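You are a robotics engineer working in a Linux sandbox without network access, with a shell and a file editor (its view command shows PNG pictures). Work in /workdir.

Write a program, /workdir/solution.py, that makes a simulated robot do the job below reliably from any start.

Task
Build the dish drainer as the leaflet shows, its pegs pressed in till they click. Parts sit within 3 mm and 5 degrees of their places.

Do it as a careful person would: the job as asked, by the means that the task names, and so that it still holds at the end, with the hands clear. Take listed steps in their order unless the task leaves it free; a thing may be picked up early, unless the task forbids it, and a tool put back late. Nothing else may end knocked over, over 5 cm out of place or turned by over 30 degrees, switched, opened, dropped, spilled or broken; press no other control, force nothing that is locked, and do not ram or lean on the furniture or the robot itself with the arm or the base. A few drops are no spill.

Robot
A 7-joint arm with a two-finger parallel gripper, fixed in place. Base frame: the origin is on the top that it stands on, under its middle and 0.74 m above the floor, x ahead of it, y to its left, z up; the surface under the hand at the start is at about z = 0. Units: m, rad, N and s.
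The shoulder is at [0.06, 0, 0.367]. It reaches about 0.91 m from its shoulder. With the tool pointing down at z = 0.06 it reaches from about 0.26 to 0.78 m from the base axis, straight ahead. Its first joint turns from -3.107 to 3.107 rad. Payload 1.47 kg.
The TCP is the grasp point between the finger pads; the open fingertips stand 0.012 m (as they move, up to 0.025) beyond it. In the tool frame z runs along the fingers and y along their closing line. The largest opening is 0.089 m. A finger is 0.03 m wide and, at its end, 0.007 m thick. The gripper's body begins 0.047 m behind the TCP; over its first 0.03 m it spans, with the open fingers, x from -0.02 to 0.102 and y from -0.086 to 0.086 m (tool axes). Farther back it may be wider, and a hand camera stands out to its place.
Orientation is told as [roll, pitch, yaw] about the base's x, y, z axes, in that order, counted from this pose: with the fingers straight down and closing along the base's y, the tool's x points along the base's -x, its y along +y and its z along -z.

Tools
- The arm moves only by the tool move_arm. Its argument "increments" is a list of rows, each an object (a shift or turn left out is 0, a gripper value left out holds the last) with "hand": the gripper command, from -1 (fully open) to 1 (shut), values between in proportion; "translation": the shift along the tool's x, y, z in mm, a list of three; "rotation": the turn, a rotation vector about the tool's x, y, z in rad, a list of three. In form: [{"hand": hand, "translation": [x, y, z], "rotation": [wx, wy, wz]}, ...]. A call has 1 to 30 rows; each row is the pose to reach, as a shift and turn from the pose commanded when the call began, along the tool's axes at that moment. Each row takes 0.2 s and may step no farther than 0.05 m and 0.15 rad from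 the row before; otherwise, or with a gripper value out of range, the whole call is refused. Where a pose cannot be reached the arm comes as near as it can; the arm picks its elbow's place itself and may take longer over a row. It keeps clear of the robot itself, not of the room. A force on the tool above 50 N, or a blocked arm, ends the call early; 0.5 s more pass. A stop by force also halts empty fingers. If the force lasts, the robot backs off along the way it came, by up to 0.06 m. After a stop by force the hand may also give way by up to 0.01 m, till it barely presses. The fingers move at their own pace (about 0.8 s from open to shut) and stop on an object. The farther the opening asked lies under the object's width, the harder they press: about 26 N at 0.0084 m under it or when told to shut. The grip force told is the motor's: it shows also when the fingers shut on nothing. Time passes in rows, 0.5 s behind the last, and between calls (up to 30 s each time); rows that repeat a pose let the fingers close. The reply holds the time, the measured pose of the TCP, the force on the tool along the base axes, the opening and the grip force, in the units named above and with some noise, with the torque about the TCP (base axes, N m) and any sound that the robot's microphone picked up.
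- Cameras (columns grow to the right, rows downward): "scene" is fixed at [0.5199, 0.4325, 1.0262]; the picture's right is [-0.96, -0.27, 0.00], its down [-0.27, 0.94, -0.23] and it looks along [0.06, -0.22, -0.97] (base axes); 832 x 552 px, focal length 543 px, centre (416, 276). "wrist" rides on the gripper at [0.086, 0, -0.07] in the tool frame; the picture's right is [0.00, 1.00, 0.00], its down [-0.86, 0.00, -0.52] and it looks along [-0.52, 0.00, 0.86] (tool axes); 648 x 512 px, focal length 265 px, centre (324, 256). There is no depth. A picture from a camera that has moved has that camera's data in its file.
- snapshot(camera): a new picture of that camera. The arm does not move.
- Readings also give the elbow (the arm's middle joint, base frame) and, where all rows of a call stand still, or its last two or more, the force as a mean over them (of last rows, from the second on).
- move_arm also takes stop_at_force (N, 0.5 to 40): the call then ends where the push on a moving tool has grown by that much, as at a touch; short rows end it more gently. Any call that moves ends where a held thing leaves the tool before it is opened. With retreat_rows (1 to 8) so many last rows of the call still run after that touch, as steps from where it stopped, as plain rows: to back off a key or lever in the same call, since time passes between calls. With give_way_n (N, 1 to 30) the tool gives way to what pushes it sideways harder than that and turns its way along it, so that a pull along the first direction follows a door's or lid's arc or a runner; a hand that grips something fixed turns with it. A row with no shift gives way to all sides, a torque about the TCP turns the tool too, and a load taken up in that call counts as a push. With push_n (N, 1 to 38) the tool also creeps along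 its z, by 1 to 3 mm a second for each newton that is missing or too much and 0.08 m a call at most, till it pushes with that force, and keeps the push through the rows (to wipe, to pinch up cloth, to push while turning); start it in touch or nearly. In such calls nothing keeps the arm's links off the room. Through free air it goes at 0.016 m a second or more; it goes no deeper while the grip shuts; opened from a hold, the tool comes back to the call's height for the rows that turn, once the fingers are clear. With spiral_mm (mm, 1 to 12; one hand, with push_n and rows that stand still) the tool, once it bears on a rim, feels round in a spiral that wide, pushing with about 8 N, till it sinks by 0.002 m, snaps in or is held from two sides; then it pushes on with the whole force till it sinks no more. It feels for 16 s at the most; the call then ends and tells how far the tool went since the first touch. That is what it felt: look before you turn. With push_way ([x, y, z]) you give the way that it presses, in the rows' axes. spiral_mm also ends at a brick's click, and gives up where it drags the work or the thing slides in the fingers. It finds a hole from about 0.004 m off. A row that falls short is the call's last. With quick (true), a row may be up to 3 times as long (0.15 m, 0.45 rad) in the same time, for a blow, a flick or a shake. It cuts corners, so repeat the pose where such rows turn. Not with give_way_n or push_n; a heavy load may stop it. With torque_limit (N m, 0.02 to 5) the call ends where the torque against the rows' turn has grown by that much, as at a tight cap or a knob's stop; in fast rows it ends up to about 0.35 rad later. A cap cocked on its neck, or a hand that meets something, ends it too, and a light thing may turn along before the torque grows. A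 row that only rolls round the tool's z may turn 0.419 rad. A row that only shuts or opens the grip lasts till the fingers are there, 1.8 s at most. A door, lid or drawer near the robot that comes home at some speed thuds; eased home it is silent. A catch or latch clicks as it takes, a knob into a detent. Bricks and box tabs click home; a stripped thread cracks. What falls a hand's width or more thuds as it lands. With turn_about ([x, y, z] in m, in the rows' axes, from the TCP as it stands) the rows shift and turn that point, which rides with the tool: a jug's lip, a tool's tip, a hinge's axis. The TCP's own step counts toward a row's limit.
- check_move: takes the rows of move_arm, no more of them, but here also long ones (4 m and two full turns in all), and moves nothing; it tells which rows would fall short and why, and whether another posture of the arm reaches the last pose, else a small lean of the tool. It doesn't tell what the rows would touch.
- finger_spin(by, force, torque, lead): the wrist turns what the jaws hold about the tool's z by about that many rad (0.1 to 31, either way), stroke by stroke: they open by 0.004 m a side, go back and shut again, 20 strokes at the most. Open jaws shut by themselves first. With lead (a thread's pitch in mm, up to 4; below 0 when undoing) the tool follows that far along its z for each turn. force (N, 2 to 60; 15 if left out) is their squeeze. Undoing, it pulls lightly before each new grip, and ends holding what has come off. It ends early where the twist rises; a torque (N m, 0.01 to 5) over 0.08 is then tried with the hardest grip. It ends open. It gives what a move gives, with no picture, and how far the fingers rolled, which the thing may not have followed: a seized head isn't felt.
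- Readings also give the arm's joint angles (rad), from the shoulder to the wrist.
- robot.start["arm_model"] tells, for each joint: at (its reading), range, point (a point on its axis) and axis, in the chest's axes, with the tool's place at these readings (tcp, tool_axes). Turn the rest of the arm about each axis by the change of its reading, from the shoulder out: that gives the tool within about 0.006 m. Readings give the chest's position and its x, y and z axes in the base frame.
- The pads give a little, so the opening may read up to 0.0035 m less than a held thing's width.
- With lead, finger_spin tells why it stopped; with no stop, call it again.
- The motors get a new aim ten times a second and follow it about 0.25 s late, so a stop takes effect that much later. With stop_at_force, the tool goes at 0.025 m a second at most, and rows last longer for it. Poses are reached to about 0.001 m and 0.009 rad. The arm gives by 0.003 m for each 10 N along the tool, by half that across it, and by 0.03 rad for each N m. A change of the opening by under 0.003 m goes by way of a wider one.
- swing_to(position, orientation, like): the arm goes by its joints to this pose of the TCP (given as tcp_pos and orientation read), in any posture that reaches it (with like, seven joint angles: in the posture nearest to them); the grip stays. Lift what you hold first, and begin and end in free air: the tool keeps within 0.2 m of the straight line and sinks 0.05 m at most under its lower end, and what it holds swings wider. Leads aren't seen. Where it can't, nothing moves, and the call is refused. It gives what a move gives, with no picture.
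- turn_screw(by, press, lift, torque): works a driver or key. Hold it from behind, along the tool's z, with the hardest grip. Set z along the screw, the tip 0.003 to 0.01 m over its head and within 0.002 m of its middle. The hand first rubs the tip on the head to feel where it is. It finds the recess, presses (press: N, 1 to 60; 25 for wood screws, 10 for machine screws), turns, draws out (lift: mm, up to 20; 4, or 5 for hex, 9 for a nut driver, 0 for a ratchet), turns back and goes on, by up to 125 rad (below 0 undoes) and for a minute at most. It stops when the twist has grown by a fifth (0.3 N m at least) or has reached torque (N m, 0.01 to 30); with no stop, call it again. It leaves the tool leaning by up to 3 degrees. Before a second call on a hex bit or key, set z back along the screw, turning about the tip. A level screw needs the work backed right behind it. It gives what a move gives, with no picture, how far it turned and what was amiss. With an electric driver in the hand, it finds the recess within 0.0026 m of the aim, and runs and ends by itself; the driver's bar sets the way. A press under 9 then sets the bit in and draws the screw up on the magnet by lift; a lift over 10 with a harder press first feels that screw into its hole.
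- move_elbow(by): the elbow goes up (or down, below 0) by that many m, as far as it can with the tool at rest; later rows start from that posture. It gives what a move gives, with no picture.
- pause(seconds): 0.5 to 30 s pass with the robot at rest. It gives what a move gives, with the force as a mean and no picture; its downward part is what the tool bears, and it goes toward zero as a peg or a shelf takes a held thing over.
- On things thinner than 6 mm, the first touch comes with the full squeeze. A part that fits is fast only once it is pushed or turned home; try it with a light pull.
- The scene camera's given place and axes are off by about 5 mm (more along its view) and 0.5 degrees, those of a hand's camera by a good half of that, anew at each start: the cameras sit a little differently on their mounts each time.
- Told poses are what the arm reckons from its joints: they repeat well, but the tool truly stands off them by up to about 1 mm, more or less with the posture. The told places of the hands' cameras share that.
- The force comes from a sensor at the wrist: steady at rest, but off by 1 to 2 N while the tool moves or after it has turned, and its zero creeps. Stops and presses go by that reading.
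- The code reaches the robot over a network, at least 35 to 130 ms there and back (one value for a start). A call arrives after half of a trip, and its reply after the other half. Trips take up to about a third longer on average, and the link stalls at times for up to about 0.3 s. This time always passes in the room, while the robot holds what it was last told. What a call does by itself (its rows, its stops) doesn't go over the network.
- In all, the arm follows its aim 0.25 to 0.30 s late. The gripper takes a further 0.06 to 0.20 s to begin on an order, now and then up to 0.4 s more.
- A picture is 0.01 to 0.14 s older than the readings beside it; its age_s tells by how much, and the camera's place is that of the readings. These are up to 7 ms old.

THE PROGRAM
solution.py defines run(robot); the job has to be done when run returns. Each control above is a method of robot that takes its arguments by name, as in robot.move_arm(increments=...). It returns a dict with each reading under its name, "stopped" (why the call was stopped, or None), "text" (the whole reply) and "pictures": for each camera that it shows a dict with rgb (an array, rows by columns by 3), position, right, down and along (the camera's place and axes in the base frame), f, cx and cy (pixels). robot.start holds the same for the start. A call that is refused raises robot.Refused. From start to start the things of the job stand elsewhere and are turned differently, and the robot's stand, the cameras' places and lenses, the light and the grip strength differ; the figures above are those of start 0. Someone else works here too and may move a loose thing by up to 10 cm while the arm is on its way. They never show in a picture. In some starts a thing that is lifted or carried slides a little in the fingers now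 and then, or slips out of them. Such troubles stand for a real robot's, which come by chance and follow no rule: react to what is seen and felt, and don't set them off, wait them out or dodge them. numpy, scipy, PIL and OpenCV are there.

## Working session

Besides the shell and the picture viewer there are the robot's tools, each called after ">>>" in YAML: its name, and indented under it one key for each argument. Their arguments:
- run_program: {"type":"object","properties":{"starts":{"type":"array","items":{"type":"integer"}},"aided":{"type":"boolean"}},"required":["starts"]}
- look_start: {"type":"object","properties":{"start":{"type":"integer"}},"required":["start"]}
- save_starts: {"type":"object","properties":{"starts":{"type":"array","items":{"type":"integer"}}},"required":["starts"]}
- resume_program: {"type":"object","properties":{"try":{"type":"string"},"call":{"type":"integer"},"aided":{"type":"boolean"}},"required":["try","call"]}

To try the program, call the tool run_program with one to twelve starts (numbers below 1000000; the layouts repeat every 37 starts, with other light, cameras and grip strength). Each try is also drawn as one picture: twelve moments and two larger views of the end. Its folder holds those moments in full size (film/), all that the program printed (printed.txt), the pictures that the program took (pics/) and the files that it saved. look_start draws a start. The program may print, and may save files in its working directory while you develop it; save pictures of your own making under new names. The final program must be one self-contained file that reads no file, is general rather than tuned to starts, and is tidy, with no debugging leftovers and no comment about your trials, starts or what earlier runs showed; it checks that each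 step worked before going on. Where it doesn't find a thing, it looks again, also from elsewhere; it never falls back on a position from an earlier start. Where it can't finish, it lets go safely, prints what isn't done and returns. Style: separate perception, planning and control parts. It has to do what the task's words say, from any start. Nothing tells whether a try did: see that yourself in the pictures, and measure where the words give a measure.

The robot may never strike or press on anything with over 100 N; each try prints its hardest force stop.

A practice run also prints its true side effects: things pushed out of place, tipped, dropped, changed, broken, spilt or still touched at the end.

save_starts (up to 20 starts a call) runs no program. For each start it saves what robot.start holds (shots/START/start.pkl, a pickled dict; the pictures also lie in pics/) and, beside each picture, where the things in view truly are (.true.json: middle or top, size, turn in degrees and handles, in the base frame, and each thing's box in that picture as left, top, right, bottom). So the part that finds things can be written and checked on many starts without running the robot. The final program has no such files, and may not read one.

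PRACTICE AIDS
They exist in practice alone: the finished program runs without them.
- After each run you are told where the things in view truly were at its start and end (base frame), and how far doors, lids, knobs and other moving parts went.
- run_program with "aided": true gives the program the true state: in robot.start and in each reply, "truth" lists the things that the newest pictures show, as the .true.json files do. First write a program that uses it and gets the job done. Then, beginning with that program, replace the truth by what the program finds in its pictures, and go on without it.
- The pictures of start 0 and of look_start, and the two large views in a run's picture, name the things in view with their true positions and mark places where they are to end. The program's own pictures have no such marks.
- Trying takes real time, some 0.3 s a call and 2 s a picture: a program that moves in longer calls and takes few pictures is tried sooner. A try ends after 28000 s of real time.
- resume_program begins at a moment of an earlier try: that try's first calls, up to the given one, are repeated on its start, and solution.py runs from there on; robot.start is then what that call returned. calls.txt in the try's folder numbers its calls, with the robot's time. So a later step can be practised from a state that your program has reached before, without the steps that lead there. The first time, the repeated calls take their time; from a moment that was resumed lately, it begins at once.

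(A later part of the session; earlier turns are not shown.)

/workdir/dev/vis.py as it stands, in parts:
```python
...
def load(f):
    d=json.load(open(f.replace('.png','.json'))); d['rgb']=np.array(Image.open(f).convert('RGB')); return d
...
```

```bash
cd /workdir; ls; ls dev runs; cat dev/lib0.py; cat dev/kin.py; cat dev/vis.py
```

```text
dev
pics
runs
shots
solution.py
start0
dev:
__pycache__
exp1.py
kin.py
lib0.py
mont.py
vis.py

runs:
003_start0
004_start0
005_start0
006_start0
007_start1
007_start10
007_start11
007_start12
007_start13
007_start14
007_start16
007_start3
007_start4
007_start5
007_start8
007_start9
import numpy as np, math, pickle
from scipy.spatial.transform import Rotation as Rot
DOWN=np.diag([-1.,1.,-1.])
def rv(v): return Rot.from_rotvec(v).as_matrix()
def Rx(a): return rv([a,0,0])
def Ry(a): return rv([0,a,0])
def Rz(a): return rv([0,0,a])
def rpy2R(o): return Rot.from_euler('xyz',o).as_matrix()@DOWN
def R2rpy(R): return Rot.from_matrix(R@DOWN.T).as_euler('xyz')
class Arm:
    def __init__(s,robot):
        s.r=robot; s.last=robot.start
        s.p=np.array(s.last['tcp_pos']); s.R=rpy2R(s.last['orientation']); s.hand=-1
        s.shots=[]
    def meas(s): return np.array(s.last['tcp_pos']), rpy2R(s.last['orientation'])
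    def rows(s,way,step=0.045,turn=0.14):
        out=[]; p0,R0=s.p,s.R
        for p,R in way:
            p=np.array(p,float); w=Rot.from_matrix(R0.T@R).as_rotvec()
            n=max(1,int(math.ceil(max(np.linalg.norm(p-p0)/step,np.linalg.norm(w)/turn))))
            for i in range(1,n+1): out.append((p0+(p-p0)*i/n,R0@rv(w*i/n)))
            p0,R0=p,R
        return out
    def send(s,poses,hand=None,**kw):
        if hand is not None: s.hand=hand
        for k in range(0,len(poses),30):
            ch=poses[k:k+30]
            inc=[dict(hand=float(s.hand),translation=[float(x) for x in s.R.T@(p-s.p)*1000],rotation=[float(x) for x in Rot.from_matrix(s.R.T@R).as_rotvec()]) for p,R in ch]
            s.last=s.r.move_arm(increments=inc,**kw)
            s.p,s.R=ch[-1]
            pm,Rm=s.meas()
            if s.last['stopped'] or np.linalg.norm(pm-s.p)>0.003:
                print('!!',s.last['text']); s.p,s.R=pm,Rm
                break
        return s.last
    def go(s,p,R=None,hand=None,step=0.045,**kw):
        return s.send(s.rows([(p,s.R if R is None else R)],step),hand,**kw)
    def snap(s,cam='wrist',name=''):
        r=s.r.snapshot(camera=cam)
        s.shots.append((name,cam,r))
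        return r
    def save(s): pickle.dump(s.shots,open('shots.pkl','wb'))
import numpy as np, pickle
from lib0 import *
class Kin:
    def __init__(s,start):
        m=start['arm_model']; c=np.array(start['chest position'])
        s.q0=np.array(m['at']); s.lo,s.hi=np.array(m['range']).T
        s.pt=np.array(m['point'])+c; s.ax=np.array(m['axis']); s.ax/=np.linalg.norm(s.ax,axis=1)[:,None]
        s.tcp=np.array(m['tcp'])+c; s.R=Rot.from_matrix(np.array(m['tool_axes']).T).as_matrix()
    def fk(s,q):
        R=np.eye(3); t=np.zeros(3); P=[];A=[]
        Q=Rot.from_rotvec(s.ax*(q-s.q0)[:,None]).as_matrix()
        for i in range(7):
            P.append(R@s.pt[i]+t); A.append(R@s.ax[i])
            t=t+R@(s.pt[i]-Q[i]@s.pt[i]); R=R@Q[i]
        return R@s.tcp+t,R@s.R,np.array(P),np.array(A)
    def ik(s,p,R,q,it=100):
        q=np.array(q,float)
        for _ in range(it):
            pp,RR,P,A=s.fk(q)
            e=np.r_[p-pp,0.3*Rot.from_matrix(R@RR.T).as_rotvec()]
            if np.linalg.norm(e)<1e-5: break
            J=np.r_[np.cross(A,pp-P).T,0.3*A.T]
            dq=J.T@np.linalg.solve(J@J.T+1e-4*np.eye(6),e)
            dq*=min(1,0.3/np.abs(dq).max())
            q=np.clip(q+dq,s.lo,s.hi)
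        return q,np.linalg.norm(e)
def pose(yaw,lean=0,toward=0):
    """tool turned by yaw (deg), then its fingers leaned by lean toward the compass direction toward"""
    t=np.radians(toward); ax=np.array([np.sin(t),-np.cos(t),0])
    return rv(ax*np.radians(lean))@Rz(np.radians(yaw))@DOWN
def up_ik(k,p,R):
    best=None
    az=np.arctan2(p[1],p[0]-0.06)
    for j7 in (-2,0,2):
        q,e=k.ik(np.array(p),R,[az,0.2,0,1.9,0,1.0,j7])
        c=e*1000+abs(q[2])+0.2*abs(q[4])
        if best is None or c<best[0]: best=(c,q,e)
    return best[1],best[2]
def swing(a,k,p,R):
    q,e=up_ik(k,p,R)
    a.last=a.r.swing_to(position=[float(x) for x in p],orientation=[float(x) for x in R2rpy(R)],like=[float(x) for x in q])
    a.p,a.R=np.array(p,float),R
    return a.last
def brief(r):
    return 't %.1f p %s o %s F %s T %s w %.4f g %.1f q %s %s'%(r['t'],r['tcp_pos'],r['orientation'],r['ft_force'],r['wrist_torque'],r['width'],r['gripper_force'],r['joint angles'],r['stopped'] or '')
import numpy as np, cv2, json, glob, pickle
from PIL import Image
from scipy.spatial.transform import Rotation as Rot
np.set_printoptions(precision=4,suppress=True,linewidth=170)
def load(f):
    d=json.load(open(f.replace('.png','.json'))); d['rgb']=np.array(Image.open(f).convert('RGB')); return d
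class Cam:
    def __init__(s,d,delta=None):
        s.rgb=d['rgb']; R=np.array([d['right'],d['down'],d['along']]).T
        u,_,vt=np.linalg.svd(R); s.R0=u@vt; s.p0=np.array(d['position']); s.f=d['f']; s.c=np.array([d['cx'],d['cy']])-0.5
        s.set(np.zeros(6) if delta is None else delta)
    def set(s,dl):
        s.p=s.p0+s.R0@dl[:3]; s.R=s.R0@Rot.from_rotvec(dl[3:6]).as_matrix(); s.k=dl[6:] if len(dl)>6 else (0,0)
    def proj(s,X):
        Y=(np.asarray(X)-s.p)@s.R; n=Y[...,:2]/Y[...,2:]
        return n*(1+s.k[0]+s.k[1]*(n**2).sum(-1,keepdims=True))*s.f+s.c
    def ray(s,uv):
        n=(np.asarray(uv,float)-s.c)/s.f
        return np.concatenate([n,np.ones_like(n[...,:1])],-1)@s.R.T
    def onz(s,uv,z):
        r=s.ray(uv); return s.p+r*((z-s.p[2])/r[...,2:])
def ortho(cam,o,ex,ey,w,h,res):
    i,j=np.meshgrid(np.arange(int(w/res)),np.arange(int(h/res)))
    X=np.array(o)+i[...,None]*res*np.array(ex)+j[...,None]*res*np.array(ey)
    uv=cam.proj(X).astype(np.float32)
    return cv2.remap(cam.rgb,uv[...,0],uv[...,1],cv2.INTER_CUBIC)
def gridview(cam,o,ex,ey,w,h,res,step=0.01,a0=0,b0=0):
    im=ortho(cam,o,ex,ey,w,h,res).copy()
    ov=im.copy()
    for i in range(int(w/step)+1):
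        x=int(round(i*step/res)); cv2.line(ov,(x,0),(x,im.shape[0]),(255,0,0) if i%5==0 else (0,0,255),1)
    for i in range(int(h/step)+1):
        y=int(round(i*step/res)); cv2.line(ov,(0,y),(im.shape[1],y),(255,0,0) if i%5==0 else (0,0,255),1)
    return cv2.addWeighted(im,0.65,ov,0.35,0)
D0=np.array([1.3856,-2.0372,1.4902,-0.3832,-2.2112,-2.8935])*1e-3
def save(im,f='/tmp/a.jpg'): Image.fromarray(im).save(f,quality=92)
```

```bash
cd /workdir; cat dev/exp1.py; cat runs/007_start3/log.txt | cut -c1-220 | head -80
```

```text
import sys,os
sys.path.insert(0,'/workdir/dev')
from kin import *
def H(w): return 1-2*w/0.0888
def run(robot):
    a=Arm(robot); k=Kin(robot.start)
    T=robot.start['truth']
    by=[t for t in T if t['name']=='plate fin'][0]['centre'][1]-0.015
    out=open('log.txt','w')
    def log(n,r=None):
        r=r or a.last
        extra=[l[:60] for l in r['text'].split('\n') if not l.startswith(('t:','tcp_pos','orient','ft_','wrist_t','width','gripper_f','joint','elbow','chest','mean'))]
        print(n,r['t'],r['tcp_pos'],r['width'],r['gripper_force'],extra,file=out,flush=True)
    def grip(h): a.send([(a.p,a.R)],hand=h); log('grip')
    def look(name):
        r=a.snap(name=name); p,R=a.meas(); r=a.snap('scene') if not any(t['name']==name and np.linalg.norm(np.array(t['centre'])-p)<0.075 for t in r['truth']) else r
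        c=sorted([t for t in r['truth'] if t['name']==name],key=lambda t:np.linalg.norm(np.array(t['centre'])-p))
        for t in c[:1]: print('    truth',name,t['centre'],t['yaw'],t['tilt'],'rel',np.round((np.array(t['centre'])-p)@R*1000,1),file=out,flush=True)
    def down(d,f=8):
        a.go(a.p+[0,0,-d],step=0.004,stop_at_force=f); log('down')
    def go(*x,**kw):
        a.go(*x,**kw)
        if a.last['stopped'] or 'heard' in a.last['text']: log('EVENT')
    V=np.array
    go([a.p[0],a.p[1],0.36]); go([0.42,by+0.1,0.36]); swing(a,k,[0.42,by,0.25],pose(180))
    for x,off,ty in ((0.33,0,-0.071),(0.272,0.034,0.009)):
        go([x,by+off,0.15],pose(90),hand=H(0.04)); go([x,by+off,0.039],stop_at_force=15); grip(1)
        go(a.p+[0,0,0.03]); log('lift'); look('slotted rail')
        go([0.33,by+off,0.09]); go([0.45,by,0.09]); 
        go([0.57-off,by+ty,0.09],pose(180)); go([0.57-off,by+ty,0.068]); log('over'); look('slotted rail')
        down(0.02); grip(H(0.04)); go(a.p+[0,0,0.1]); 
    for i,lean in enumerate((0,0,8,17,26)):
        x=0.734+0.034*i; R=pose(90,lean,0); z=R[:,2]
        d=0.02 if lean==0 else 0.014
        g=V([x,by+0.015,0.087])+z*(d-0.0247)
        go([0.66,by+0.015,0.15],pose(90),hand=H(0.02)); go(g-z*0.03,R); go(g,step=0.01,stop_at_force=10); grip(1)
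        go(a.p+V([-0.002 if lean else 0,0,0.03]),step=0.004,stop_at_force=30); log('lift'); look('plate fin')
        go(a.p+V([-0.01 if lean else 0,0,0.01])); 
        zt=0.105+0.0247-d
        go([0.502+0.034*i,by-0.031,zt+0.03],pose(90)); go([0.502+0.034*i,by-0.031,zt+0.024]); log('over'); look('plate fin')
        down(0.03); grip(H(0.02)); go(a.p+[0,0,0.04])
    R=pose(180,28,180); g=V([0.198,by-0.025,0.088])
    go([0.4,by,0.18],pose(180),hand=-1); go(g-R[:,2]*0.07,R); go(g,step=0.02,stop_at_force=15); grip(1)
    go(a.p+[0,0,0.035]); log('lift'); look('cutlery pot')
    go([0.421,by-0.040,0.123],Rz(np.pi/2)@R); log('over'); look('cutlery pot'); down(0.027); grip(-1); go(a.p-a.R[:,2]*0.07)
    for i in range(5):
        x=0.43-0.058*i; lean=0 if i<4 else 15
        R=pose(180,lean,180)
        go([x+0.01,by+0.152,0.15],R,hand=H(0.04)); go([x,by+0.152,0.092],stop_at_force=15); grip(1)
        go(a.p+[0,0,0.04]); log('lift'); look('cup peg')
        sx=0.646-0.058*i
        go([x+0.05,by+0.12,0.132]);go([sx,by+0.12,0.132]); go([sx,by+0.074,0.128]); log('over'); look('cup peg')
        down(0.03,8); down(0.008,30); grip(H(0.04)); go(a.p+[0,0,0.06])
    go([0.5,by,0.25],pose(90)); a.snap()
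    a.save()
grip 14.8 [0.3301, 0.0294, 0.0391] 0.022 28.1 []
lift 15.6 [0.3298, 0.0299, 0.0692] 0.0172 1.8 []
    truth slotted rail [0.331, 0.031, 0.022] -90.0 0 rel [-1.  -1.3 47.2]
EVENT 16.7 [0.3305, 0.03, 0.0701] 0.0 21.6 ['stopped in row 1: the held thing left the tool; the commande']
over 21.7 [0.5696, -0.0411, 0.0667] 0.0 21.6 []
    truth slotted rail [0.331, 0.031, 0.022] -90.0 0 rel [-238.4  -72.2   45.7]
down 23.7 [0.5698, -0.0411, 0.0474] 0.0 22.1 []
grip 24.9 [0.57, -0.0414, 0.0472] 0.04 0.0 []
EVENT 33.0 [0.2716, 0.0637, 0.0903] 0.04 0.1 ['stops so far: 1', "stopped in row 2: the arm was blocked (arm near the robot's "]
grip 34.4 [0.2715, 0.0637, 0.0903] 0.0 23.0 ['stops so far: 1']
lift 35.2 [0.2716, 0.0637, 0.1201] 0.0 22.6 ['stops so far: 1']
    truth slotted rail [0.272, 0.03, 0.022] -90.0 0 rel [34.1 -0.5 98. ]
over 41.5 [0.5365, 0.0393, 0.068] 0.0 22.8 ['stops so far: 1']
    truth slotted rail [0.331, 0.031, 0.022] -90.0 0 rel [-205.4    8.9   46.4]
down 43.4 [0.5366, 0.039, 0.048] 0.0 22.8 ['stops so far: 1']
grip 44.8 [0.5366, 0.0388, 0.0481] 0.04 0.1 ['stops so far: 1']
grip 53.1 [0.7343, 0.0448, 0.0921] 0.006 27.0 ['stops so far: 1']
lift 55.3 [0.734, 0.0451, 0.1222] 0.006 27.6 ['stops so far: 1']
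    truth plate fin [0.734, 0.045, 0.078] -180.0 0 rel [ 0.  -0.1 44.2]
over 60.5 [0.5028, -0.0011, 0.1343] 0.006 27.5 ['stops so far: 1']
    truth plate fin [0.503, -0.001, 0.09] -180.0 0 rel [-0.2 -0.3 44.3]
down 62.8 [0.5027, -0.0011, 0.1061] 0.006 26.8 ['stops so far: 1']
grip 64.4 [0.5027, -0.0011, 0.1061] 0.02 0.0 ['stops so far: 1']
grip 72.8 [0.7675, 0.0451, 0.0919] 0.006 27.3 ['stops so far: 1']
lift 75.1 [0.7688, 0.0447, 0.1225] 0.006 27.2 ['stops so far: 1']
    truth plate fin [0.769, 0.045, 0.079] -180.0 0 rel [-0.4 -0.3 43.5]
over 78.6 [0.536, -0.0009, 0.134] 0.006 27.4 ['stops so far: 1']
    truth plate fin [0.536, -0.001, 0.091] -180.0 0 rel [ 0.2  0.  43. ]
down 80.9 [0.5364, -0.0009, 0.1053] 0.006 26.9 ['stops so far: 1']
grip 82.1 [0.5365, -0.001, 0.1044] 0.02 0.0 ['stops so far: 1']
grip 88.7 [0.7988, 0.0447, 0.0981] 0.0072 28.2 ['stops so far: 1']
lift 90.9 [0.7982, 0.0452, 0.1281] 0.006 27.0 ['stops so far: 1']
    truth plate fin [0.805, 0.046, 0.078] -180.0 7 rel [-0.9  0.2 50.6]
over 94.4 [0.5694, -0.0004, 0.1401] 0.006 27.5 ['stops so far: 1']
    truth plate fin [0.569, 0.0, 0.09] 180.0 1 rel [-0.6  0.3 50.1]
down 96.7 [0.5705, -0.0006, 0.1123] 0.006 27.7 ['stops so far: 1']
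grip 97.9 [0.5704, -0.0009, 0.11] 0.02 0.0 ['stops so far: 1']
grip 104.4 [0.8314, 0.0446, 0.0977] 0.0092 27.9 ['stops so far: 1']
lift 106.6 [0.8312, 0.0451, 0.1275] 0.006 27.2 ['stops so far: 1']
    truth plate fin [0.847, 0.045, 0.077] -180.0 18 rel [-0.  -0.4 52.9]
over 110.2 [0.6036, -0.0009, 0.1404] 0.006 27.0 ['stops so far: 1']
    truth plate fin [0.604, -0.001, 0.088] 180.0 1 rel [ 0.1 -0.1 52.4]
down 112.5 [0.6056, -0.0003, 0.1145] 0.006 27.1 ['stops so far: 1']
grip 114.1 [0.6054, -0.0003, 0.1145] 0.02 0.1 ['stops so far: 1']
grip 120.6 [0.8631, 0.0458, 0.0961] 0.0116 27.6 ['stops so far: 1']
lift 122.8 [0.8626, 0.0457, 0.1254] 0.006 27.3 ['stops so far: 1']
    truth plate fin [0.886, 0.045, 0.08] -180.0 27 rel [ 0.8 -1.5 51.1]
EVENT 125.0 [0.7532, 0.0226, 0.1416] 0.0 22.4 ['stops so far: 1', 'stopped in row 4: the held thing left the tool; the commande']
over 126.4 [0.6378, -0.0004, 0.1388] 0.0 22.6 ['stops so far: 1']
    truth plate fin [0.605, 0.0, 0.062] 180.0 0 rel [-0.6 50.8 66.3]
down 128.8 [0.6381, -0.0008, 0.1098] 0.0 22.8 ['stops so far: 1']
grip 130.0 [0.6381, -0.0007, 0.1098] 0.02 0.1 ['stops so far: 1']
grip 141.1 [0.1978, 0.0047, 0.0887] 0.058 27.5 ['stops so far: 1']
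lift 141.9 [0.1977, 0.0043, 0.124] 0.058 27.6 ['stops so far: 1']
    truth cutlery pot [0.198, 0.004, 0.091] -180.0 0 rel [15.9  0.3 28.9]
over 144.9 [0.4214, -0.01, 0.1226] 0.058 27.6 ['stops so far: 1']
    truth cutlery pot [0.421, -0.01, 0.089] -90.0 0 rel [15.7 -0.4 29.7]
down 147.1 [0.4212, -0.0099, 0.1039] 0.058 27.5 ['stops so far: 1', 'stopped in row 7: the force on the tool changed by as much a']
grip 148.5 [0.4212, -0.0099, 0.1039] 0.0888 0.1 ['stops so far: 1']
grip 156.9 [0.4284, 0.1821, 0.0914] 0.0156 27.8 ['stops so far: 1']
lift 157.7 [0.4287, 0.1821, 0.1315] 0.0156 27.5 ['stops so far: 1']
    truth cup peg [0.43, 0.182, 0.094] -180.0 0 rel [ 1.4 -0.1 37.5]
over 161.4 [0.6447, 0.1058, 0.1273] 0.0156 27.9 ['stops so far: 1']
    truth cup peg [0.646, 0.106, 0.09] -180.0 0 rel [ 1.4 -0.3 37.3]
down 163.1 [0.6467, 0.1055, 0.1198] 0.0156 27.6 ['stops so far: 1', 'stopped in row 5: the force on the tool changed by as much a']
down 164.1 [0.6459, 0.105, 0.1133] 0.0156 27.6 ['stops so far: 1']
grip 165.3 [0.6453, 0.1057, 0.1115] 0.04 0.1 ['stops so far: 1']
grip 173.0 [0.3708, 0.1822, 0.0922] 0.0156 27.4 ['stops so far: 1']
lift 173.8 [0.3706, 0.1817, 0.1322] 0.0156 28.7 ['stops so far: 1']
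    truth cup peg [0.372, 0.182, 0.094] -180.0 0 rel [ 1.5 -0.  38.2]
over 177.3 [0.5861, 0.1037, 0.1282] 0.0156 27.8 ['stops so far: 1']
    truth cup peg [0.588, 0.103, 0.09] -180.0 0 rel [ 2.   1.  38.2]
down 179.4 [0.5866, 0.1036, 0.1089] 0.0156 27.6 ['stops so far: 1', 'stopped in row 7: the force on the tool changed by as much a']
down 180.7 [0.5887, 0.104, 0.1085] 0.0156 27.9 ['stops so far: 1']
grip 182.3 [0.5887, 0.104, 0.1085] 0.04 0.1 ['stops so far: 1']
grip 189.7 [0.3152, 0.1819, 0.0923] 0.0156 28.0 ['stops so far: 1']
lift 191.1 [0.3146, 0.1817, 0.1323] 0.0156 27.4 ['stops so far: 1']
    truth cup peg [0.314, 0.182, 0.094] -180.0 0 rel [-0.8 -0.2 38.3]
over 194.7 [0.5306, 0.1048, 0.1286] 0.0156 27.2 ['stops so far: 1']
    truth cup peg [0.529, 0.105, 0.09] -180.0 0 rel [-1.8 -0.1 38.6]
```

```bash
cd /workdir; for s in 1 3 4 5 8 9 10 11 12 13 14 16; do echo == $s; grep -n -A1 -E "EVENT" runs/007_start$s/log.txt | grep -v "^--" | cut -c1-200; grep -n "^lift" runs/007_start$s/log.txt | awk '{w=$6; if (w!=0.022 && w!=0.0221 && w!=0.006 && w!=0.0061 && w!=0.058 && w!=0.0579 && w!=0.0156 && w!=0.0157) print}' | cut -c1-120; done; cat runs/007_start3/calls.txt | head -20
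```

```text
== 1
== 3
4:EVENT 16.7 [0.3305, 0.03, 0.0701] 0.0 21.6 ['stopped in row 1: the held thing left the tool; the commande']
5-over 21.7 [0.5696, -0.0411, 0.0667] 0.0 21.6 []
9:EVENT 33.0 [0.2716, 0.0637, 0.0903] 0.04 0.1 ['stops so far: 1', "stopped in row 2: the arm was blocked (arm near the robot's "]
10-grip 34.4 [0.2715, 0.0637, 0.0903] 0.0 23.0 ['stops so far: 1']
48:EVENT 125.0 [0.7532, 0.0226, 0.1416] 0.0 22.4 ['stops so far: 1', 'stopped in row 4: the held thing left the tool; the commande']
49-over 126.4 [0.6378, -0.0004, 0.1388] 0.0 22.6 ['stops so far: 1']
2:lift 15.6 [0.3298, 0.0299, 0.0692] 0.0172 1.8 []
11:lift 35.2 [0.2716, 0.0637, 0.1201] 0.0 22.6 ['stops so far: 1']
== 4
51:lift 140.5 [0.1975, 0.0068, 0.1229] 0.0581 27.7 []
== 5
51:lift 152.7 [0.1968, 0.0068, 0.1246] 0.0581 20.5 []
== 8
9:lift 39.1 [0.2717, 0.1138, 0.0695] 0.0 20.1 []
51:lift 147.9 [0.1989, 0.055, 0.1231] 0.0581 27.4 []
== 9
== 10
16:lift 58.4 [0.7344, 0.0457, 0.1226] 0.0059 27.3 []
23:lift 74.5 [0.7674, 0.0467, 0.1214] 0.0059 27.6 []
30:lift 91.0 [0.798, 0.0457, 0.1274] 0.0059 27.1 []
37:lift 108.8 [0.8303, 0.0464, 0.1264] 0.0059 27.1 []
44:lift 125.4 [0.8633, 0.0441, 0.126] 0.0059 26.9 []
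== 11
8:EVENT 33.9 [0.273, 0.0645, 0.0881] 0.0403 0.0 ['stops so far: 1', "stopped in row 2: the arm was blocked (arm near the robot's "]
9-grip 35.3 [0.2729, 0.0645, 0.0881] 0.0 16.6 ['stops so far: 1']
10:lift 36.2 [0.2725, 0.0646, 0.1179] 0.0 17.5 ['stops so far: 1']
59:lift 159.8 [0.4284, 0.1816, 0.1321] 0.0155 23.8 ['stops so far: 1']
67:lift 178.2 [0.3708, 0.1827, 0.133] 0.0155 23.5 ['stops so far: 1']
75:lift 195.5 [0.3147, 0.1814, 0.1325] 0.0155 24.2 ['stops so far: 1']
83:lift 213.3 [0.2562, 0.1816, 0.1322] 0.0155 23.6 ['stops so far: 1']
91:lift 229.8 [0.199, 0.1827, 0.1331] 0.0155 23.5 ['stops so far: 1']
== 12
16:lift 58.4 [0.7339, -0.0039, 0.1216] 0.0059 27.6 []
23:lift 74.1 [0.7676, -0.0046, 0.1223] 0.0059 27.3 []
30:lift 91.8 [0.7973, -0.0041, 0.1268] 0.0059 27.3 []
37:lift 109.4 [0.8301, -0.0042, 0.1262] 0.0059 27.1 []
44:lift 124.6 [0.8637, -0.0058, 0.1259] 0.0059 27.4 []
51:lift 142.3 [0.1992, -0.0452, 0.1229] 0.0581 27.7 []
58:lift 159.3 [0.4285, 0.1322, 0.1312] 0.0155 27.4 []
66:lift 175.1 [0.3702, 0.1325, 0.1324] 0.0155 27.8 []
74:lift 191.9 [0.3148, 0.1324, 0.1319] 0.0155 27.8 []
82:lift 210.3 [0.2566, 0.1318, 0.131] 0.0155 25.6 []
90:lift 228.7 [0.1981, 0.132, 0.1312] 0.0155 28.6 []
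== 13
51:lift 143.2 [0.1978, -0.0444, 0.1237] 0.0581 27.9 []
== 14
== 16
16:lift 55.7 [0.7326, 0.0458, 0.1219] 0.0059 21.7 []
23:lift 71.1 [0.7675, 0.0448, 0.1213] 0.0059 21.6 []
30:lift 86.6 [0.7985, 0.045, 0.1279] 0.0059 21.4 []
37:lift 101.8 [0.831, 0.0451, 0.1268] 0.0059 21.1 []
44:lift 120.0 [0.8628, 0.0449, 0.1254] 0.0059 20.5 []
1 0.8 s move_arm
2 2.0 s move_arm
3 5.3 s swing_to
4 8.3 s move_arm
5 13.4 s move_arm
6 14.8 s move_arm
7 15.6 s move_arm
8 15.7 s snapshot
9 16.7 s move_arm
10 17.9 s move_arm
11 20.9 s move_arm
12 21.7 s move_arm
13 21.8 s snapshot
14 21.9 s snapshot
15 23.7 s move_arm
16 24.9 s move_arm
17 26.2 s move_arm
18 29.8 s move_arm
19 33.0 s move_arm
20 34.4 s move_arm
```

```bash
cd /workdir; python3 - <<'E'
import re,glob,numpy as np
for s in (1,3,4,5,8,9,10,11,12,13,14,16):
    L=open(f'runs/007_start{s}/log.txt').read().split('\n')
    out=[]
    for i,l in enumerate(L):
        if l.startswith('lift') :
            m1=re.search(r'truth (\w+ \w+) .*\] (\S+) (\S+) rel \[(.*)\]',L[i+1])
            j=i+1
            while not L[j].startswith('over'): j+=1
            m2=re.search(r'truth (\w+ \w+) .*\] (\S+) (\S+) rel \[(.*)\]',L[j+1])
            if m1 and m2:
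                a=np.array(m1[4].split(),float); b=np.array(m2[4].split(),float)
                if np.linalg.norm(a-b)>1.8: out.append((m1[1],a.tolist(),b.tolist(),m1[3],m2[3]))
    print(s,out)
E
```

```text
1 [('slotted rail', [34.0, 0.4, 17.3], [34.2, -0.1, 21.4], '0', '1'), ('plate fin', [0.3, -0.3, 40.4], [0.4, 0.4, 45.8], '1', '1'), ('cup peg', [0.5, -0.3, 38.0], [-0.8, 0.0, 39.4], '0', '0')]
3 [('slotted rail', [-1.0, -1.3, 47.2], [-238.4, -72.2, 45.7], '0', '0'), ('slotted rail', [34.1, -0.5, 98.0], [-205.4, 8.9, 46.4], '0', '0'), ('plate fin', [0.8, -1.5, 51.1], [-0.6, 50.8, 66.3], '27', '0')]
4 [('cup peg', [2.3, -0.5, 37.9], [0.5, 1.0, 39.2], '0', '1')]
5 [('slotted rail', [34.9, 0.2, 16.4], [34.0, 0.2, 18.6], '0', '2')]
8 [('slotted rail', [38.2, -79.1, 47.4], [34.3, 80.9, 30.3], '0', '0')]
9 []
10 []
11 [('slotted rail', [34.8, 0.6, 95.8], [35.5, 81.2, 31.3], '0', '0')]
12 [('plate fin', [1.2, -0.2, 43.6], [0.9, 0.6, 46.6], '0', '0'), ('plate fin', [-1.0, 3.6, 58.2], [-0.7, -3.2, 59.4], '21', '6')]
13 [('cup peg', [1.3, -0.6, 37.2], [1.6, 0.8, 38.3], '0', '0')]
14 []
16 []
```

```bash
cd /workdir; grep -h -A16 '!!' runs/007_start11/printed.txt | head -40 | cut -c1-400; grep -h "stopped in" runs/007_start*/printed.txt | sed 's/row [0-9]*/row N/' | cut -c1-260 | sort | uniq -c; tail -12 runs/007_start3/printed.txt | cut -c1-600; ls runs/007_start3 runs/007_start3/film
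```

```text
!! t: 24.6
tcp_pos: [0.5703, -0.0415, 0.0535]
orientation: [0.002, -0.002, -3.14]
ft_force: [-1.4, -1.3, 0.9]
wrist_torque: [0.06, -0.06, -0.05]
width: 0.0221
gripper_force: 23.9
joint angles: [-0.583, 0.714, 0.49, 2.019, -0.625, 0.56, 0.349]
elbow: [0.263, -0.104, 0.5581]
joints allow a turn about the tool's z of: [3.84, -3.665]
chest position: [-0.0001, -0.0001, 0.3672]
chest axes: [[1.0, 0.0, 0.0], [0.0, 1.0, 0.0], [0.0, 0.0, 1.0]]
stopped in row 6: the force on the tool changed by as much as was asked; the commanded pose now lies on the row's line, as far along as the tool got
!! t: 33.9
tcp_pos: [0.273, 0.0645, 0.0881]
orientation: [0.0, -0.002, 1.569]
ft_force: [0.1, 0.0, -0.2]
wrist_torque: [0.03, 0.02, -0.01]
width: 0.0403
gripper_force: 0.0
joint angles: [-0.162, -0.106, 0.607, 3.093, 0.426, 0.148, 1.593]
elbow: [0.0771, 0.0281, 0.663]
joints allow a turn about the tool's z of: [0.0, -5.236]
chest position: [-0.0001, -0.0001, 0.3672]
chest axes: [[1.0, 0.0, 0.0], [0.0, 1.0, 0.0], [0.0, 0.0, 1.0]]
stops so far: 1
stopped in row 2: the arm was blocked (arm near the robot's body); the commanded pose is now the measured one
!! t: 62.5
tcp_pos: [0.5025, -0.0011, 0.1099]
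orientation: [0.002, 0.007, 1.569]
ft_force: [-0.2, -0.4, 0.6]
wrist_torque: [-0.05, 0.02, 0.0]
width: 0.0061
gripper_force: 23.2
joint angles: [-0.447, 0.361, 0.421, 2.339, -0.323, 0.494, 1.81]
elbow: [0.2029, -0.045, 0.624]
joints allow a turn about the tool's z of: [2.269, -5.411]
chest position: [-0.0001, -0.0001, 0.3672]
chest axes: [[1.0, 0.0, 0.0], [0.0, 1.0, 0.0], [0.0, 0.0, 1.0]]
stops so far: 1
      2 stopped in row N: the arm was blocked (arm near the robot's body); the commanded pose is now the measured one
    147 stopped in row N: the force on the tool changed by as much as was asked; the commanded pose now lies on the row's line, as far along as the tool got
      2 stopped in row N: the held thing left the tool; the commanded pose is now the measured one
tcp_pos: [0.4143, 0.1039, 0.1628]
orientation: [0.001, -0.257, -3.14]
ft_force: [0.1, 0.1, 0.1]
wrist_torque: [-0.01, 0.0, 0.0]
width: 0.04
gripper_force: 0.1
joint angles: [0.016, 0.138, 0.237, 2.374, 0.04, 0.885, 0.225]
elbow: [0.15, 0.0142, 0.65]
joints allow a turn about the tool's z of: [2.793, -3.316]
chest position: [0.0002, -0.0002, 0.3669]
chest axes: [[1.0, 0.0, 0.0], [0.0, 1.0, 0.0], [0.0, 0.0, 1.0]]
stops so far: 1
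runs/007_start3:
calls.txt
film
film.png
log.txt
pics
printed.txt
shots.pkl
solution.py

runs/007_start3/film:
00_0s.png
01_21s.png
02_35s.png
03_49s.png
04_67s.png
05_84s.png
06_103s.png
07_123s.png
08_141s.png
09_176s.png
10_212s.png
11_241s.png
```

View /workdir/runs/007_start8/film.png

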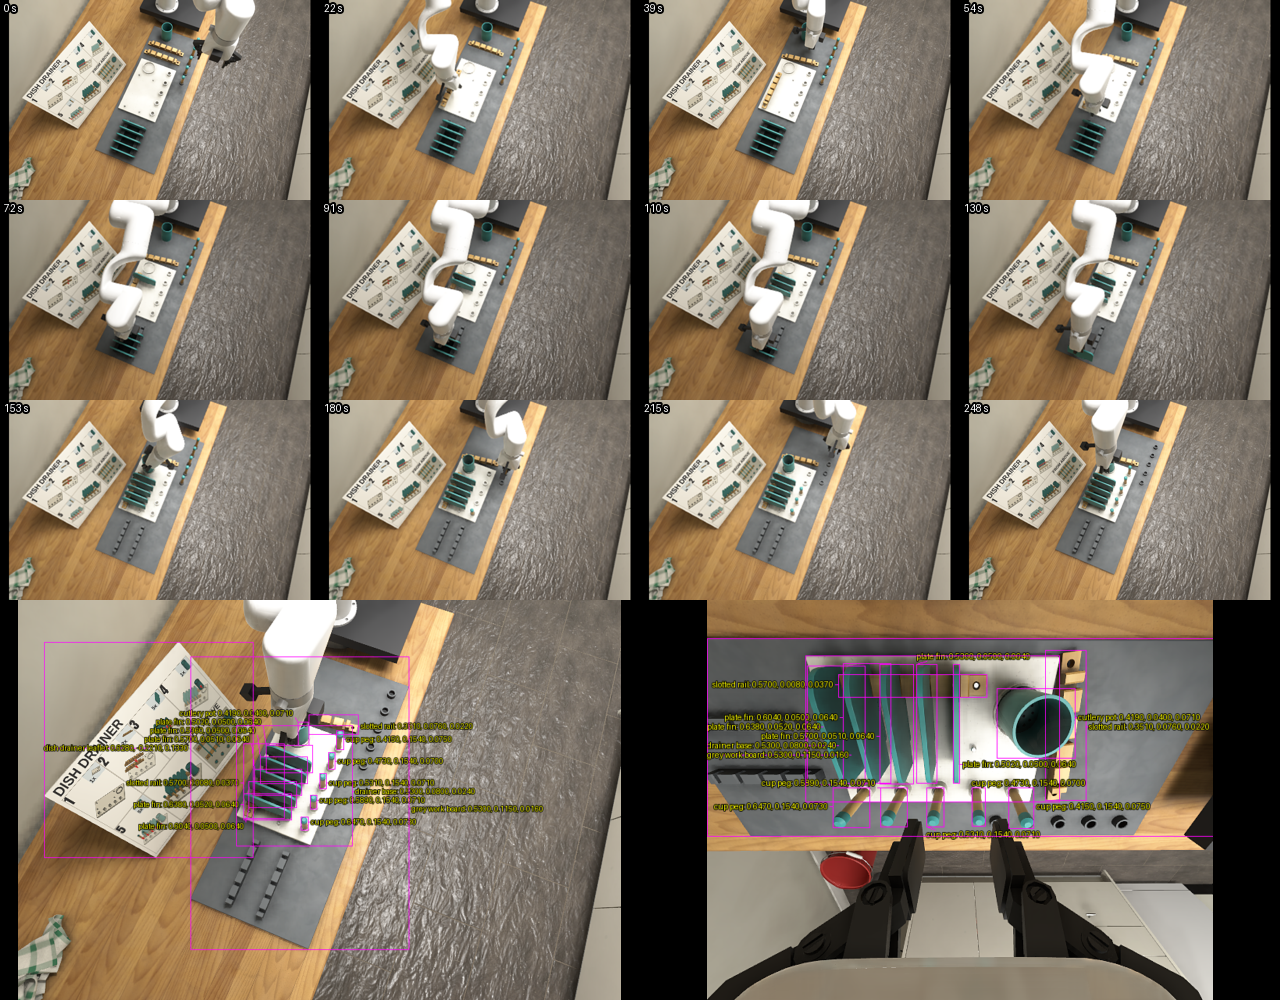

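```bash
cd /workdir; cat dev/mont.py; python3 - <<'E'
import pickle
for r in ('003','004','006'):
    S=pickle.load(open(f'runs/{r}_start0/shots.pkl','rb'))
    print(r,len(S))
    for i,(n,c,d) in enumerate(S):
        if r!='006' or i%4==0: print(' ',i,n,c,d['tcp_pos'],d['orientation'],d['width'])
d=S[0][2]; print(d.keys()); print({k:v for k,v in d['pictures']['wrist'].items() if k!='rgb'}); print(d['truth'][:3])
E
```

```text
import sys
from PIL import Image, ImageDraw
def mont(files,out,cols=2,scale=1.5,crop=None):
    ims=[Image.open(f).convert('RGB') for f in files]
    if crop: ims=[i.crop(crop) for i in ims]
    ims=[i.resize((int(i.width*scale),int(i.height*scale)),Image.LANCZOS) for i in ims]
    w=max(i.width for i in ims); h=max(i.height for i in ims)
    M=Image.new('RGB',(w*cols,h*((len(ims)+cols-1)//cols)))
    for k,(i,f) in enumerate(zip(ims,files)):
        ImageDraw.Draw(i).text((3,3),f[-40:],fill='red'); M.paste(i,(k%cols*w,k//cols*h))
    M.save(out,quality=92)
if __name__=='__main__':
    mont(sys.argv[4:],sys.argv[1],int(sys.argv[2]),float(sys.argv[3]))
003 8Traceback (most recent call last):
  File "<stdin>", line 6, in <module>
KeyError: 'tcp_pos'
```

```bash
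cd /workdir; python3 - <<'E'
import pickle
for r in ('003','004','006'):
    S=pickle.load(open(f'runs/{r}_start0/shots.pkl','rb'))
    print(r,len(S))
    for i,(n,c,d) in enumerate(S):
        p=d['pictures'][c]
        if r!='006' or i%4==0: print(' ',i,n,c,[round(x,3) for x in p['position']],[round(x,2) for x in p['along']])
d=S[0][2]; print(d.keys()); print({k:v for k,v in d['pictures']['wrist'].items() if k!='rgb'}); print(d['truth'][:3]); print(d['text'])
E
```

```text
003 8
  0  wrist [np.float64(0.374), np.float64(0.1), np.float64(0.369)] [np.float64(0.52), np.float64(-0.0), np.float64(-0.86)]
  1 leaf wrist [np.float64(0.49), np.float64(0.038), np.float64(0.246)] [np.float64(0.0), np.float64(-0.84), np.float64(-0.55)]
  2 leaf wrist [np.float64(0.59), np.float64(0.038), np.float64(0.245)] [np.float64(-0.0), np.float64(-0.84), np.float64(-0.55)]
  3 leaf wrist [np.float64(0.389), np.float64(0.038), np.float64(0.245)] [np.float64(0.0), np.float64(-0.84), np.float64(-0.55)]
  4  wrist [np.float64(0.464), np.float64(0.13), np.float64(0.22)] [np.float64(0.51), np.float64(0.0), np.float64(-0.86)]
  5  wrist [np.float64(0.363), np.float64(0.13), np.float64(0.17)] [np.float64(0.52), np.float64(0.0), np.float64(-0.86)]
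  6  wrist [np.float64(0.514), np.float64(0.13), np.float64(0.159)] [np.float64(0.51), np.float64(0.0), np.float64(-0.86)]
  7  wrist [np.float64(0.614), np.float64(0.14), np.float64(0.2)] [np.float64(0.52), np.float64(0.0), np.float64(-0.86)]
004 29
  0 fin face wrist [np.float64(0.549), np.float64(0.146), np.float64(0.088)] [np.float64(0.92), np.float64(0.0), np.float64(-0.4)]
  1 fin face wrist [np.float64(0.598), np.float64(0.145), np.float64(0.17)] [np.float64(0.72), np.float64(-0.0), np.float64(-0.69)]
  2 base wrist [np.float64(0.586), np.float64(0.131), np.float64(0.22)] [np.float64(-0.52), np.float64(-0.0), np.float64(-0.85)]
  3 base wrist [np.float64(0.561), np.float64(0.069), np.float64(0.22)] [np.float64(-0.37), np.float64(0.37), np.float64(-0.85)]
  4 base wrist [np.float64(0.5), np.float64(0.043), np.float64(0.219)] [np.float64(-0.0), np.float64(0.52), np.float64(-0.85)]
  5 base wrist [np.float64(0.53), np.float64(0.064), np.float64(0.169)] [np.float64(-0.0), np.float64(0.52), np.float64(-0.85)]
  6 fins wrist [np.float64(0.73), np.float64(0.064), np.float64(0.219)] [np.float64(-0.0), np.float64(0.52), np.float64(-0.85)]
  7 fins wrist [np.float64(0.76), np.float64(-0.058), np.float64(0.157)] [np.float64(0.0), np.float64(0.83), np.float64(-0.56)]
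  8 fins wrist [np.float64(0.73), np.float64(0.064), np.float64(0.24)] [np.float64(-0.0), np.float64(0.52), np.float64(-0.86)]
  9 rail wrist [np.float64(0.4), np.float64(0.044), np.float64(0.22)] [np.float64(-0.0), np.float64(0.52), np.float64(-0.86)]
  10 rail wrist [np.float64(0.33), np.float64(0.044), np.float64(0.199)] [np.float64(-0.0), np.float64(0.52), np.float64(-0.86)]
  11 pegs wrist [np.float64(0.4), np.float64(0.134), np.float64(0.2)] [np.float64(-0.0), np.float64(0.52), np.float64(-0.86)]
  12 pegs wrist [np.float64(0.421), np.float64(0.126), np.float64(0.107)] [np.float64(-0.01), np.float64(0.88), np.float64(-0.48)]
  13  wrist [np.float64(0.481), np.float64(0.069), np.float64(0.22)] [np.float64(-0.37), np.float64(0.37), np.float64(-0.86)]
  14 rail wrist [np.float64(0.406), np.float64(0.13), np.float64(0.2)] [np.float64(-0.52), np.float64(-0.0), np.float64(-0.86)]
  15 rail wrist [np.float64(0.415), np.float64(0.13), np.float64(0.14)] [np.float64(-0.52), np.float64(-0.0), np.float64(-0.86)]
  16 rail wrist [np.float64(0.48), np.float64(0.13), np.float64(0.107)] [np.float64(-0.88), np.float64(-0.0), np.float64(-0.48)]
  17 pot wrist [np.float64(0.388), np.float64(0.11), np.float64(0.146)] [np.float64(-0.83), np.float64(-0.0), np.float64(-0.55)]
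  18 pot wrist [np.float64(0.328), np.float64(0.11), np.float64(0.186)] [np.float64(-0.83), np.float64(-0.0), np.float64(-0.55)]
  19 base wrist [np.float64(0.536), np.float64(0.13), np.float64(0.22)] [np.float64(-0.52), np.float64(-0.0), np.float64(-0.86)]
  20 base wrist [np.float64(0.636), np.float64(0.131), np.float64(0.22)] [np.float64(-0.52), np.float64(-0.0), np.float64(-0.86)]
  21 base wrist [np.float64(0.611), np.float64(0.191), np.float64(0.22)] [np.float64(-0.37), np.float64(-0.36), np.float64(-0.86)]
  22 base wrist [np.float64(0.53), np.float64(0.196), np.float64(0.21)] [np.float64(0.0), np.float64(-0.52), np.float64(-0.86)]
  23 base wrist [np.float64(0.6), np.float64(0.196), np.float64(0.16)] [np.float64(0.0), np.float64(-0.52), np.float64(-0.86)]
  24 hand-0.5 wrist [np.float64(0.586), np.float64(0.13), np.float64(0.269)] [np.float64(-0.52), np.float64(-0.0), np.float64(-0.85)]
  25 hand0 wrist [np.float64(0.586), np.float64(0.13), np.float64(0.269)] [np.float64(-0.52), np.float64(-0.0), np.float64(-0.85)]
  26 hand0.5 wrist [np.float64(0.586), np.float64(0.13), np.float64(0.269)] [np.float64(-0.52), np.float64(-0.0), np.float64(-0.85)]
  27 hand0.8 wrist [np.float64(0.586), np.float64(0.13), np.float64(0.269)] [np.float64(-0.52), np.float64(-0.0), np.float64(-0.85)]
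  28 hand1 wrist [np.float64(0.586), np.float64(0.13), np.float64(0.269)] [np.float64(-0.52), np.float64(-0.0), np.float64(-0.85)]
006 56
  0 slotted rail wrist [np.float64(0.33), np.float64(0.044), np.float64(0.138)] [np.float64(-0.0), np.float64(0.51), np.float64(-0.86)]
  4 slotted rail wrist [np.float64(0.62), np.float64(0.14), np.float64(0.138)] [np.float64(-0.52), np.float64(-0.0), np.float64(-0.86)]
  8 plate fin wrist [np.float64(0.733), np.float64(0.058), np.float64(0.191)] [np.float64(-0.0), np.float64(0.52), np.float64(-0.86)]
  12 plate fin wrist [np.float64(0.767), np.float64(0.06), np.float64(0.16)] [np.float64(-0.0), np.float64(0.52), np.float64(-0.86)]
  16 plate fin wrist [np.float64(0.79), np.float64(0.058), np.float64(0.168)] [np.float64(0.12), np.float64(0.51), np.float64(-0.85)]
  20 plate fin wrist [np.float64(0.57), np.float64(0.012), np.float64(0.187)] [np.float64(-0.0), np.float64(0.51), np.float64(-0.86)]
  24 plate fin wrist [np.float64(0.603), np.float64(0.013), np.float64(0.207)] [np.float64(0.01), np.float64(0.52), np.float64(-0.86)]
  28 plate fin wrist [np.float64(0.831), np.float64(0.059), np.float64(0.192)] [np.float64(0.37), np.float64(0.52), np.float64(-0.77)]
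  32 cutlery pot wrist [np.float64(0.306), np.float64(0.105), np.float64(0.144)] [np.float64(-0.86), np.float64(-0.0), np.float64(-0.51)]
  36 cup peg wrist [np.float64(0.732), np.float64(0.205), np.float64(0.199)] [np.float64(-0.52), np.float64(-0.01), np.float64(-0.86)]
  40 cup peg wrist [np.float64(0.674), np.float64(0.205), np.float64(0.197)] [np.float64(-0.52), np.float64(-0.0), np.float64(-0.85)]
  44 cup peg wrist [np.float64(0.616), np.float64(0.205), np.float64(0.198)] [np.float64(-0.52), np.float64(-0.0), np.float64(-0.86)]
  48 cup peg wrist [np.float64(0.558), np.float64(0.204), np.float64(0.198)] [np.float64(-0.52), np.float64(0.0), np.float64(-0.86)]
  52 cup peg wrist [np.float64(0.513), np.float64(0.205), np.float64(0.179)] [np.float64(-0.68), np.float64(-0.01), np.float64(-0.73)]
dict_keys(['stopped', 'text', 'taken', 'truth', 'pictures'])
{'position': array([0.3298, 0.0439, 0.1382]), 'right': array([-1.    , -0.0014,  0.0024]), 'down': array([-0.    ,  0.8572,  0.5149]), 'along': array([-0.0027,  0.5149, -0.8572]), 'f': 265.3, 'cx': 324.0, 'cy': 256.0, 'age_s': 0.017}
[{'name': 'slotted rail', 'centre': [0.33, 0.13, 0.051], 'size': [0.208, 0.022, 0.028], 'yaw': -90.0, 'tilt': 0, 'foot_top_z': [0.037, 0.065]}, {'name': 'slotted rail', 'centre': [0.272, 0.13, 0.022], 'size': [0.208, 0.022, 0.028], 'yaw': -90.0, 'tilt': 0, 'foot_top_z': [0.008, 0.036]}, {'name': 'plate fin', 'centre': [0.87, 0.145, 0.048], 'size': [0.006, 0.124, 0.078], 'yaw': -180.0, 'tilt': 0, 'foot_top_z': [0.009, 0.087]}]
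taken
```

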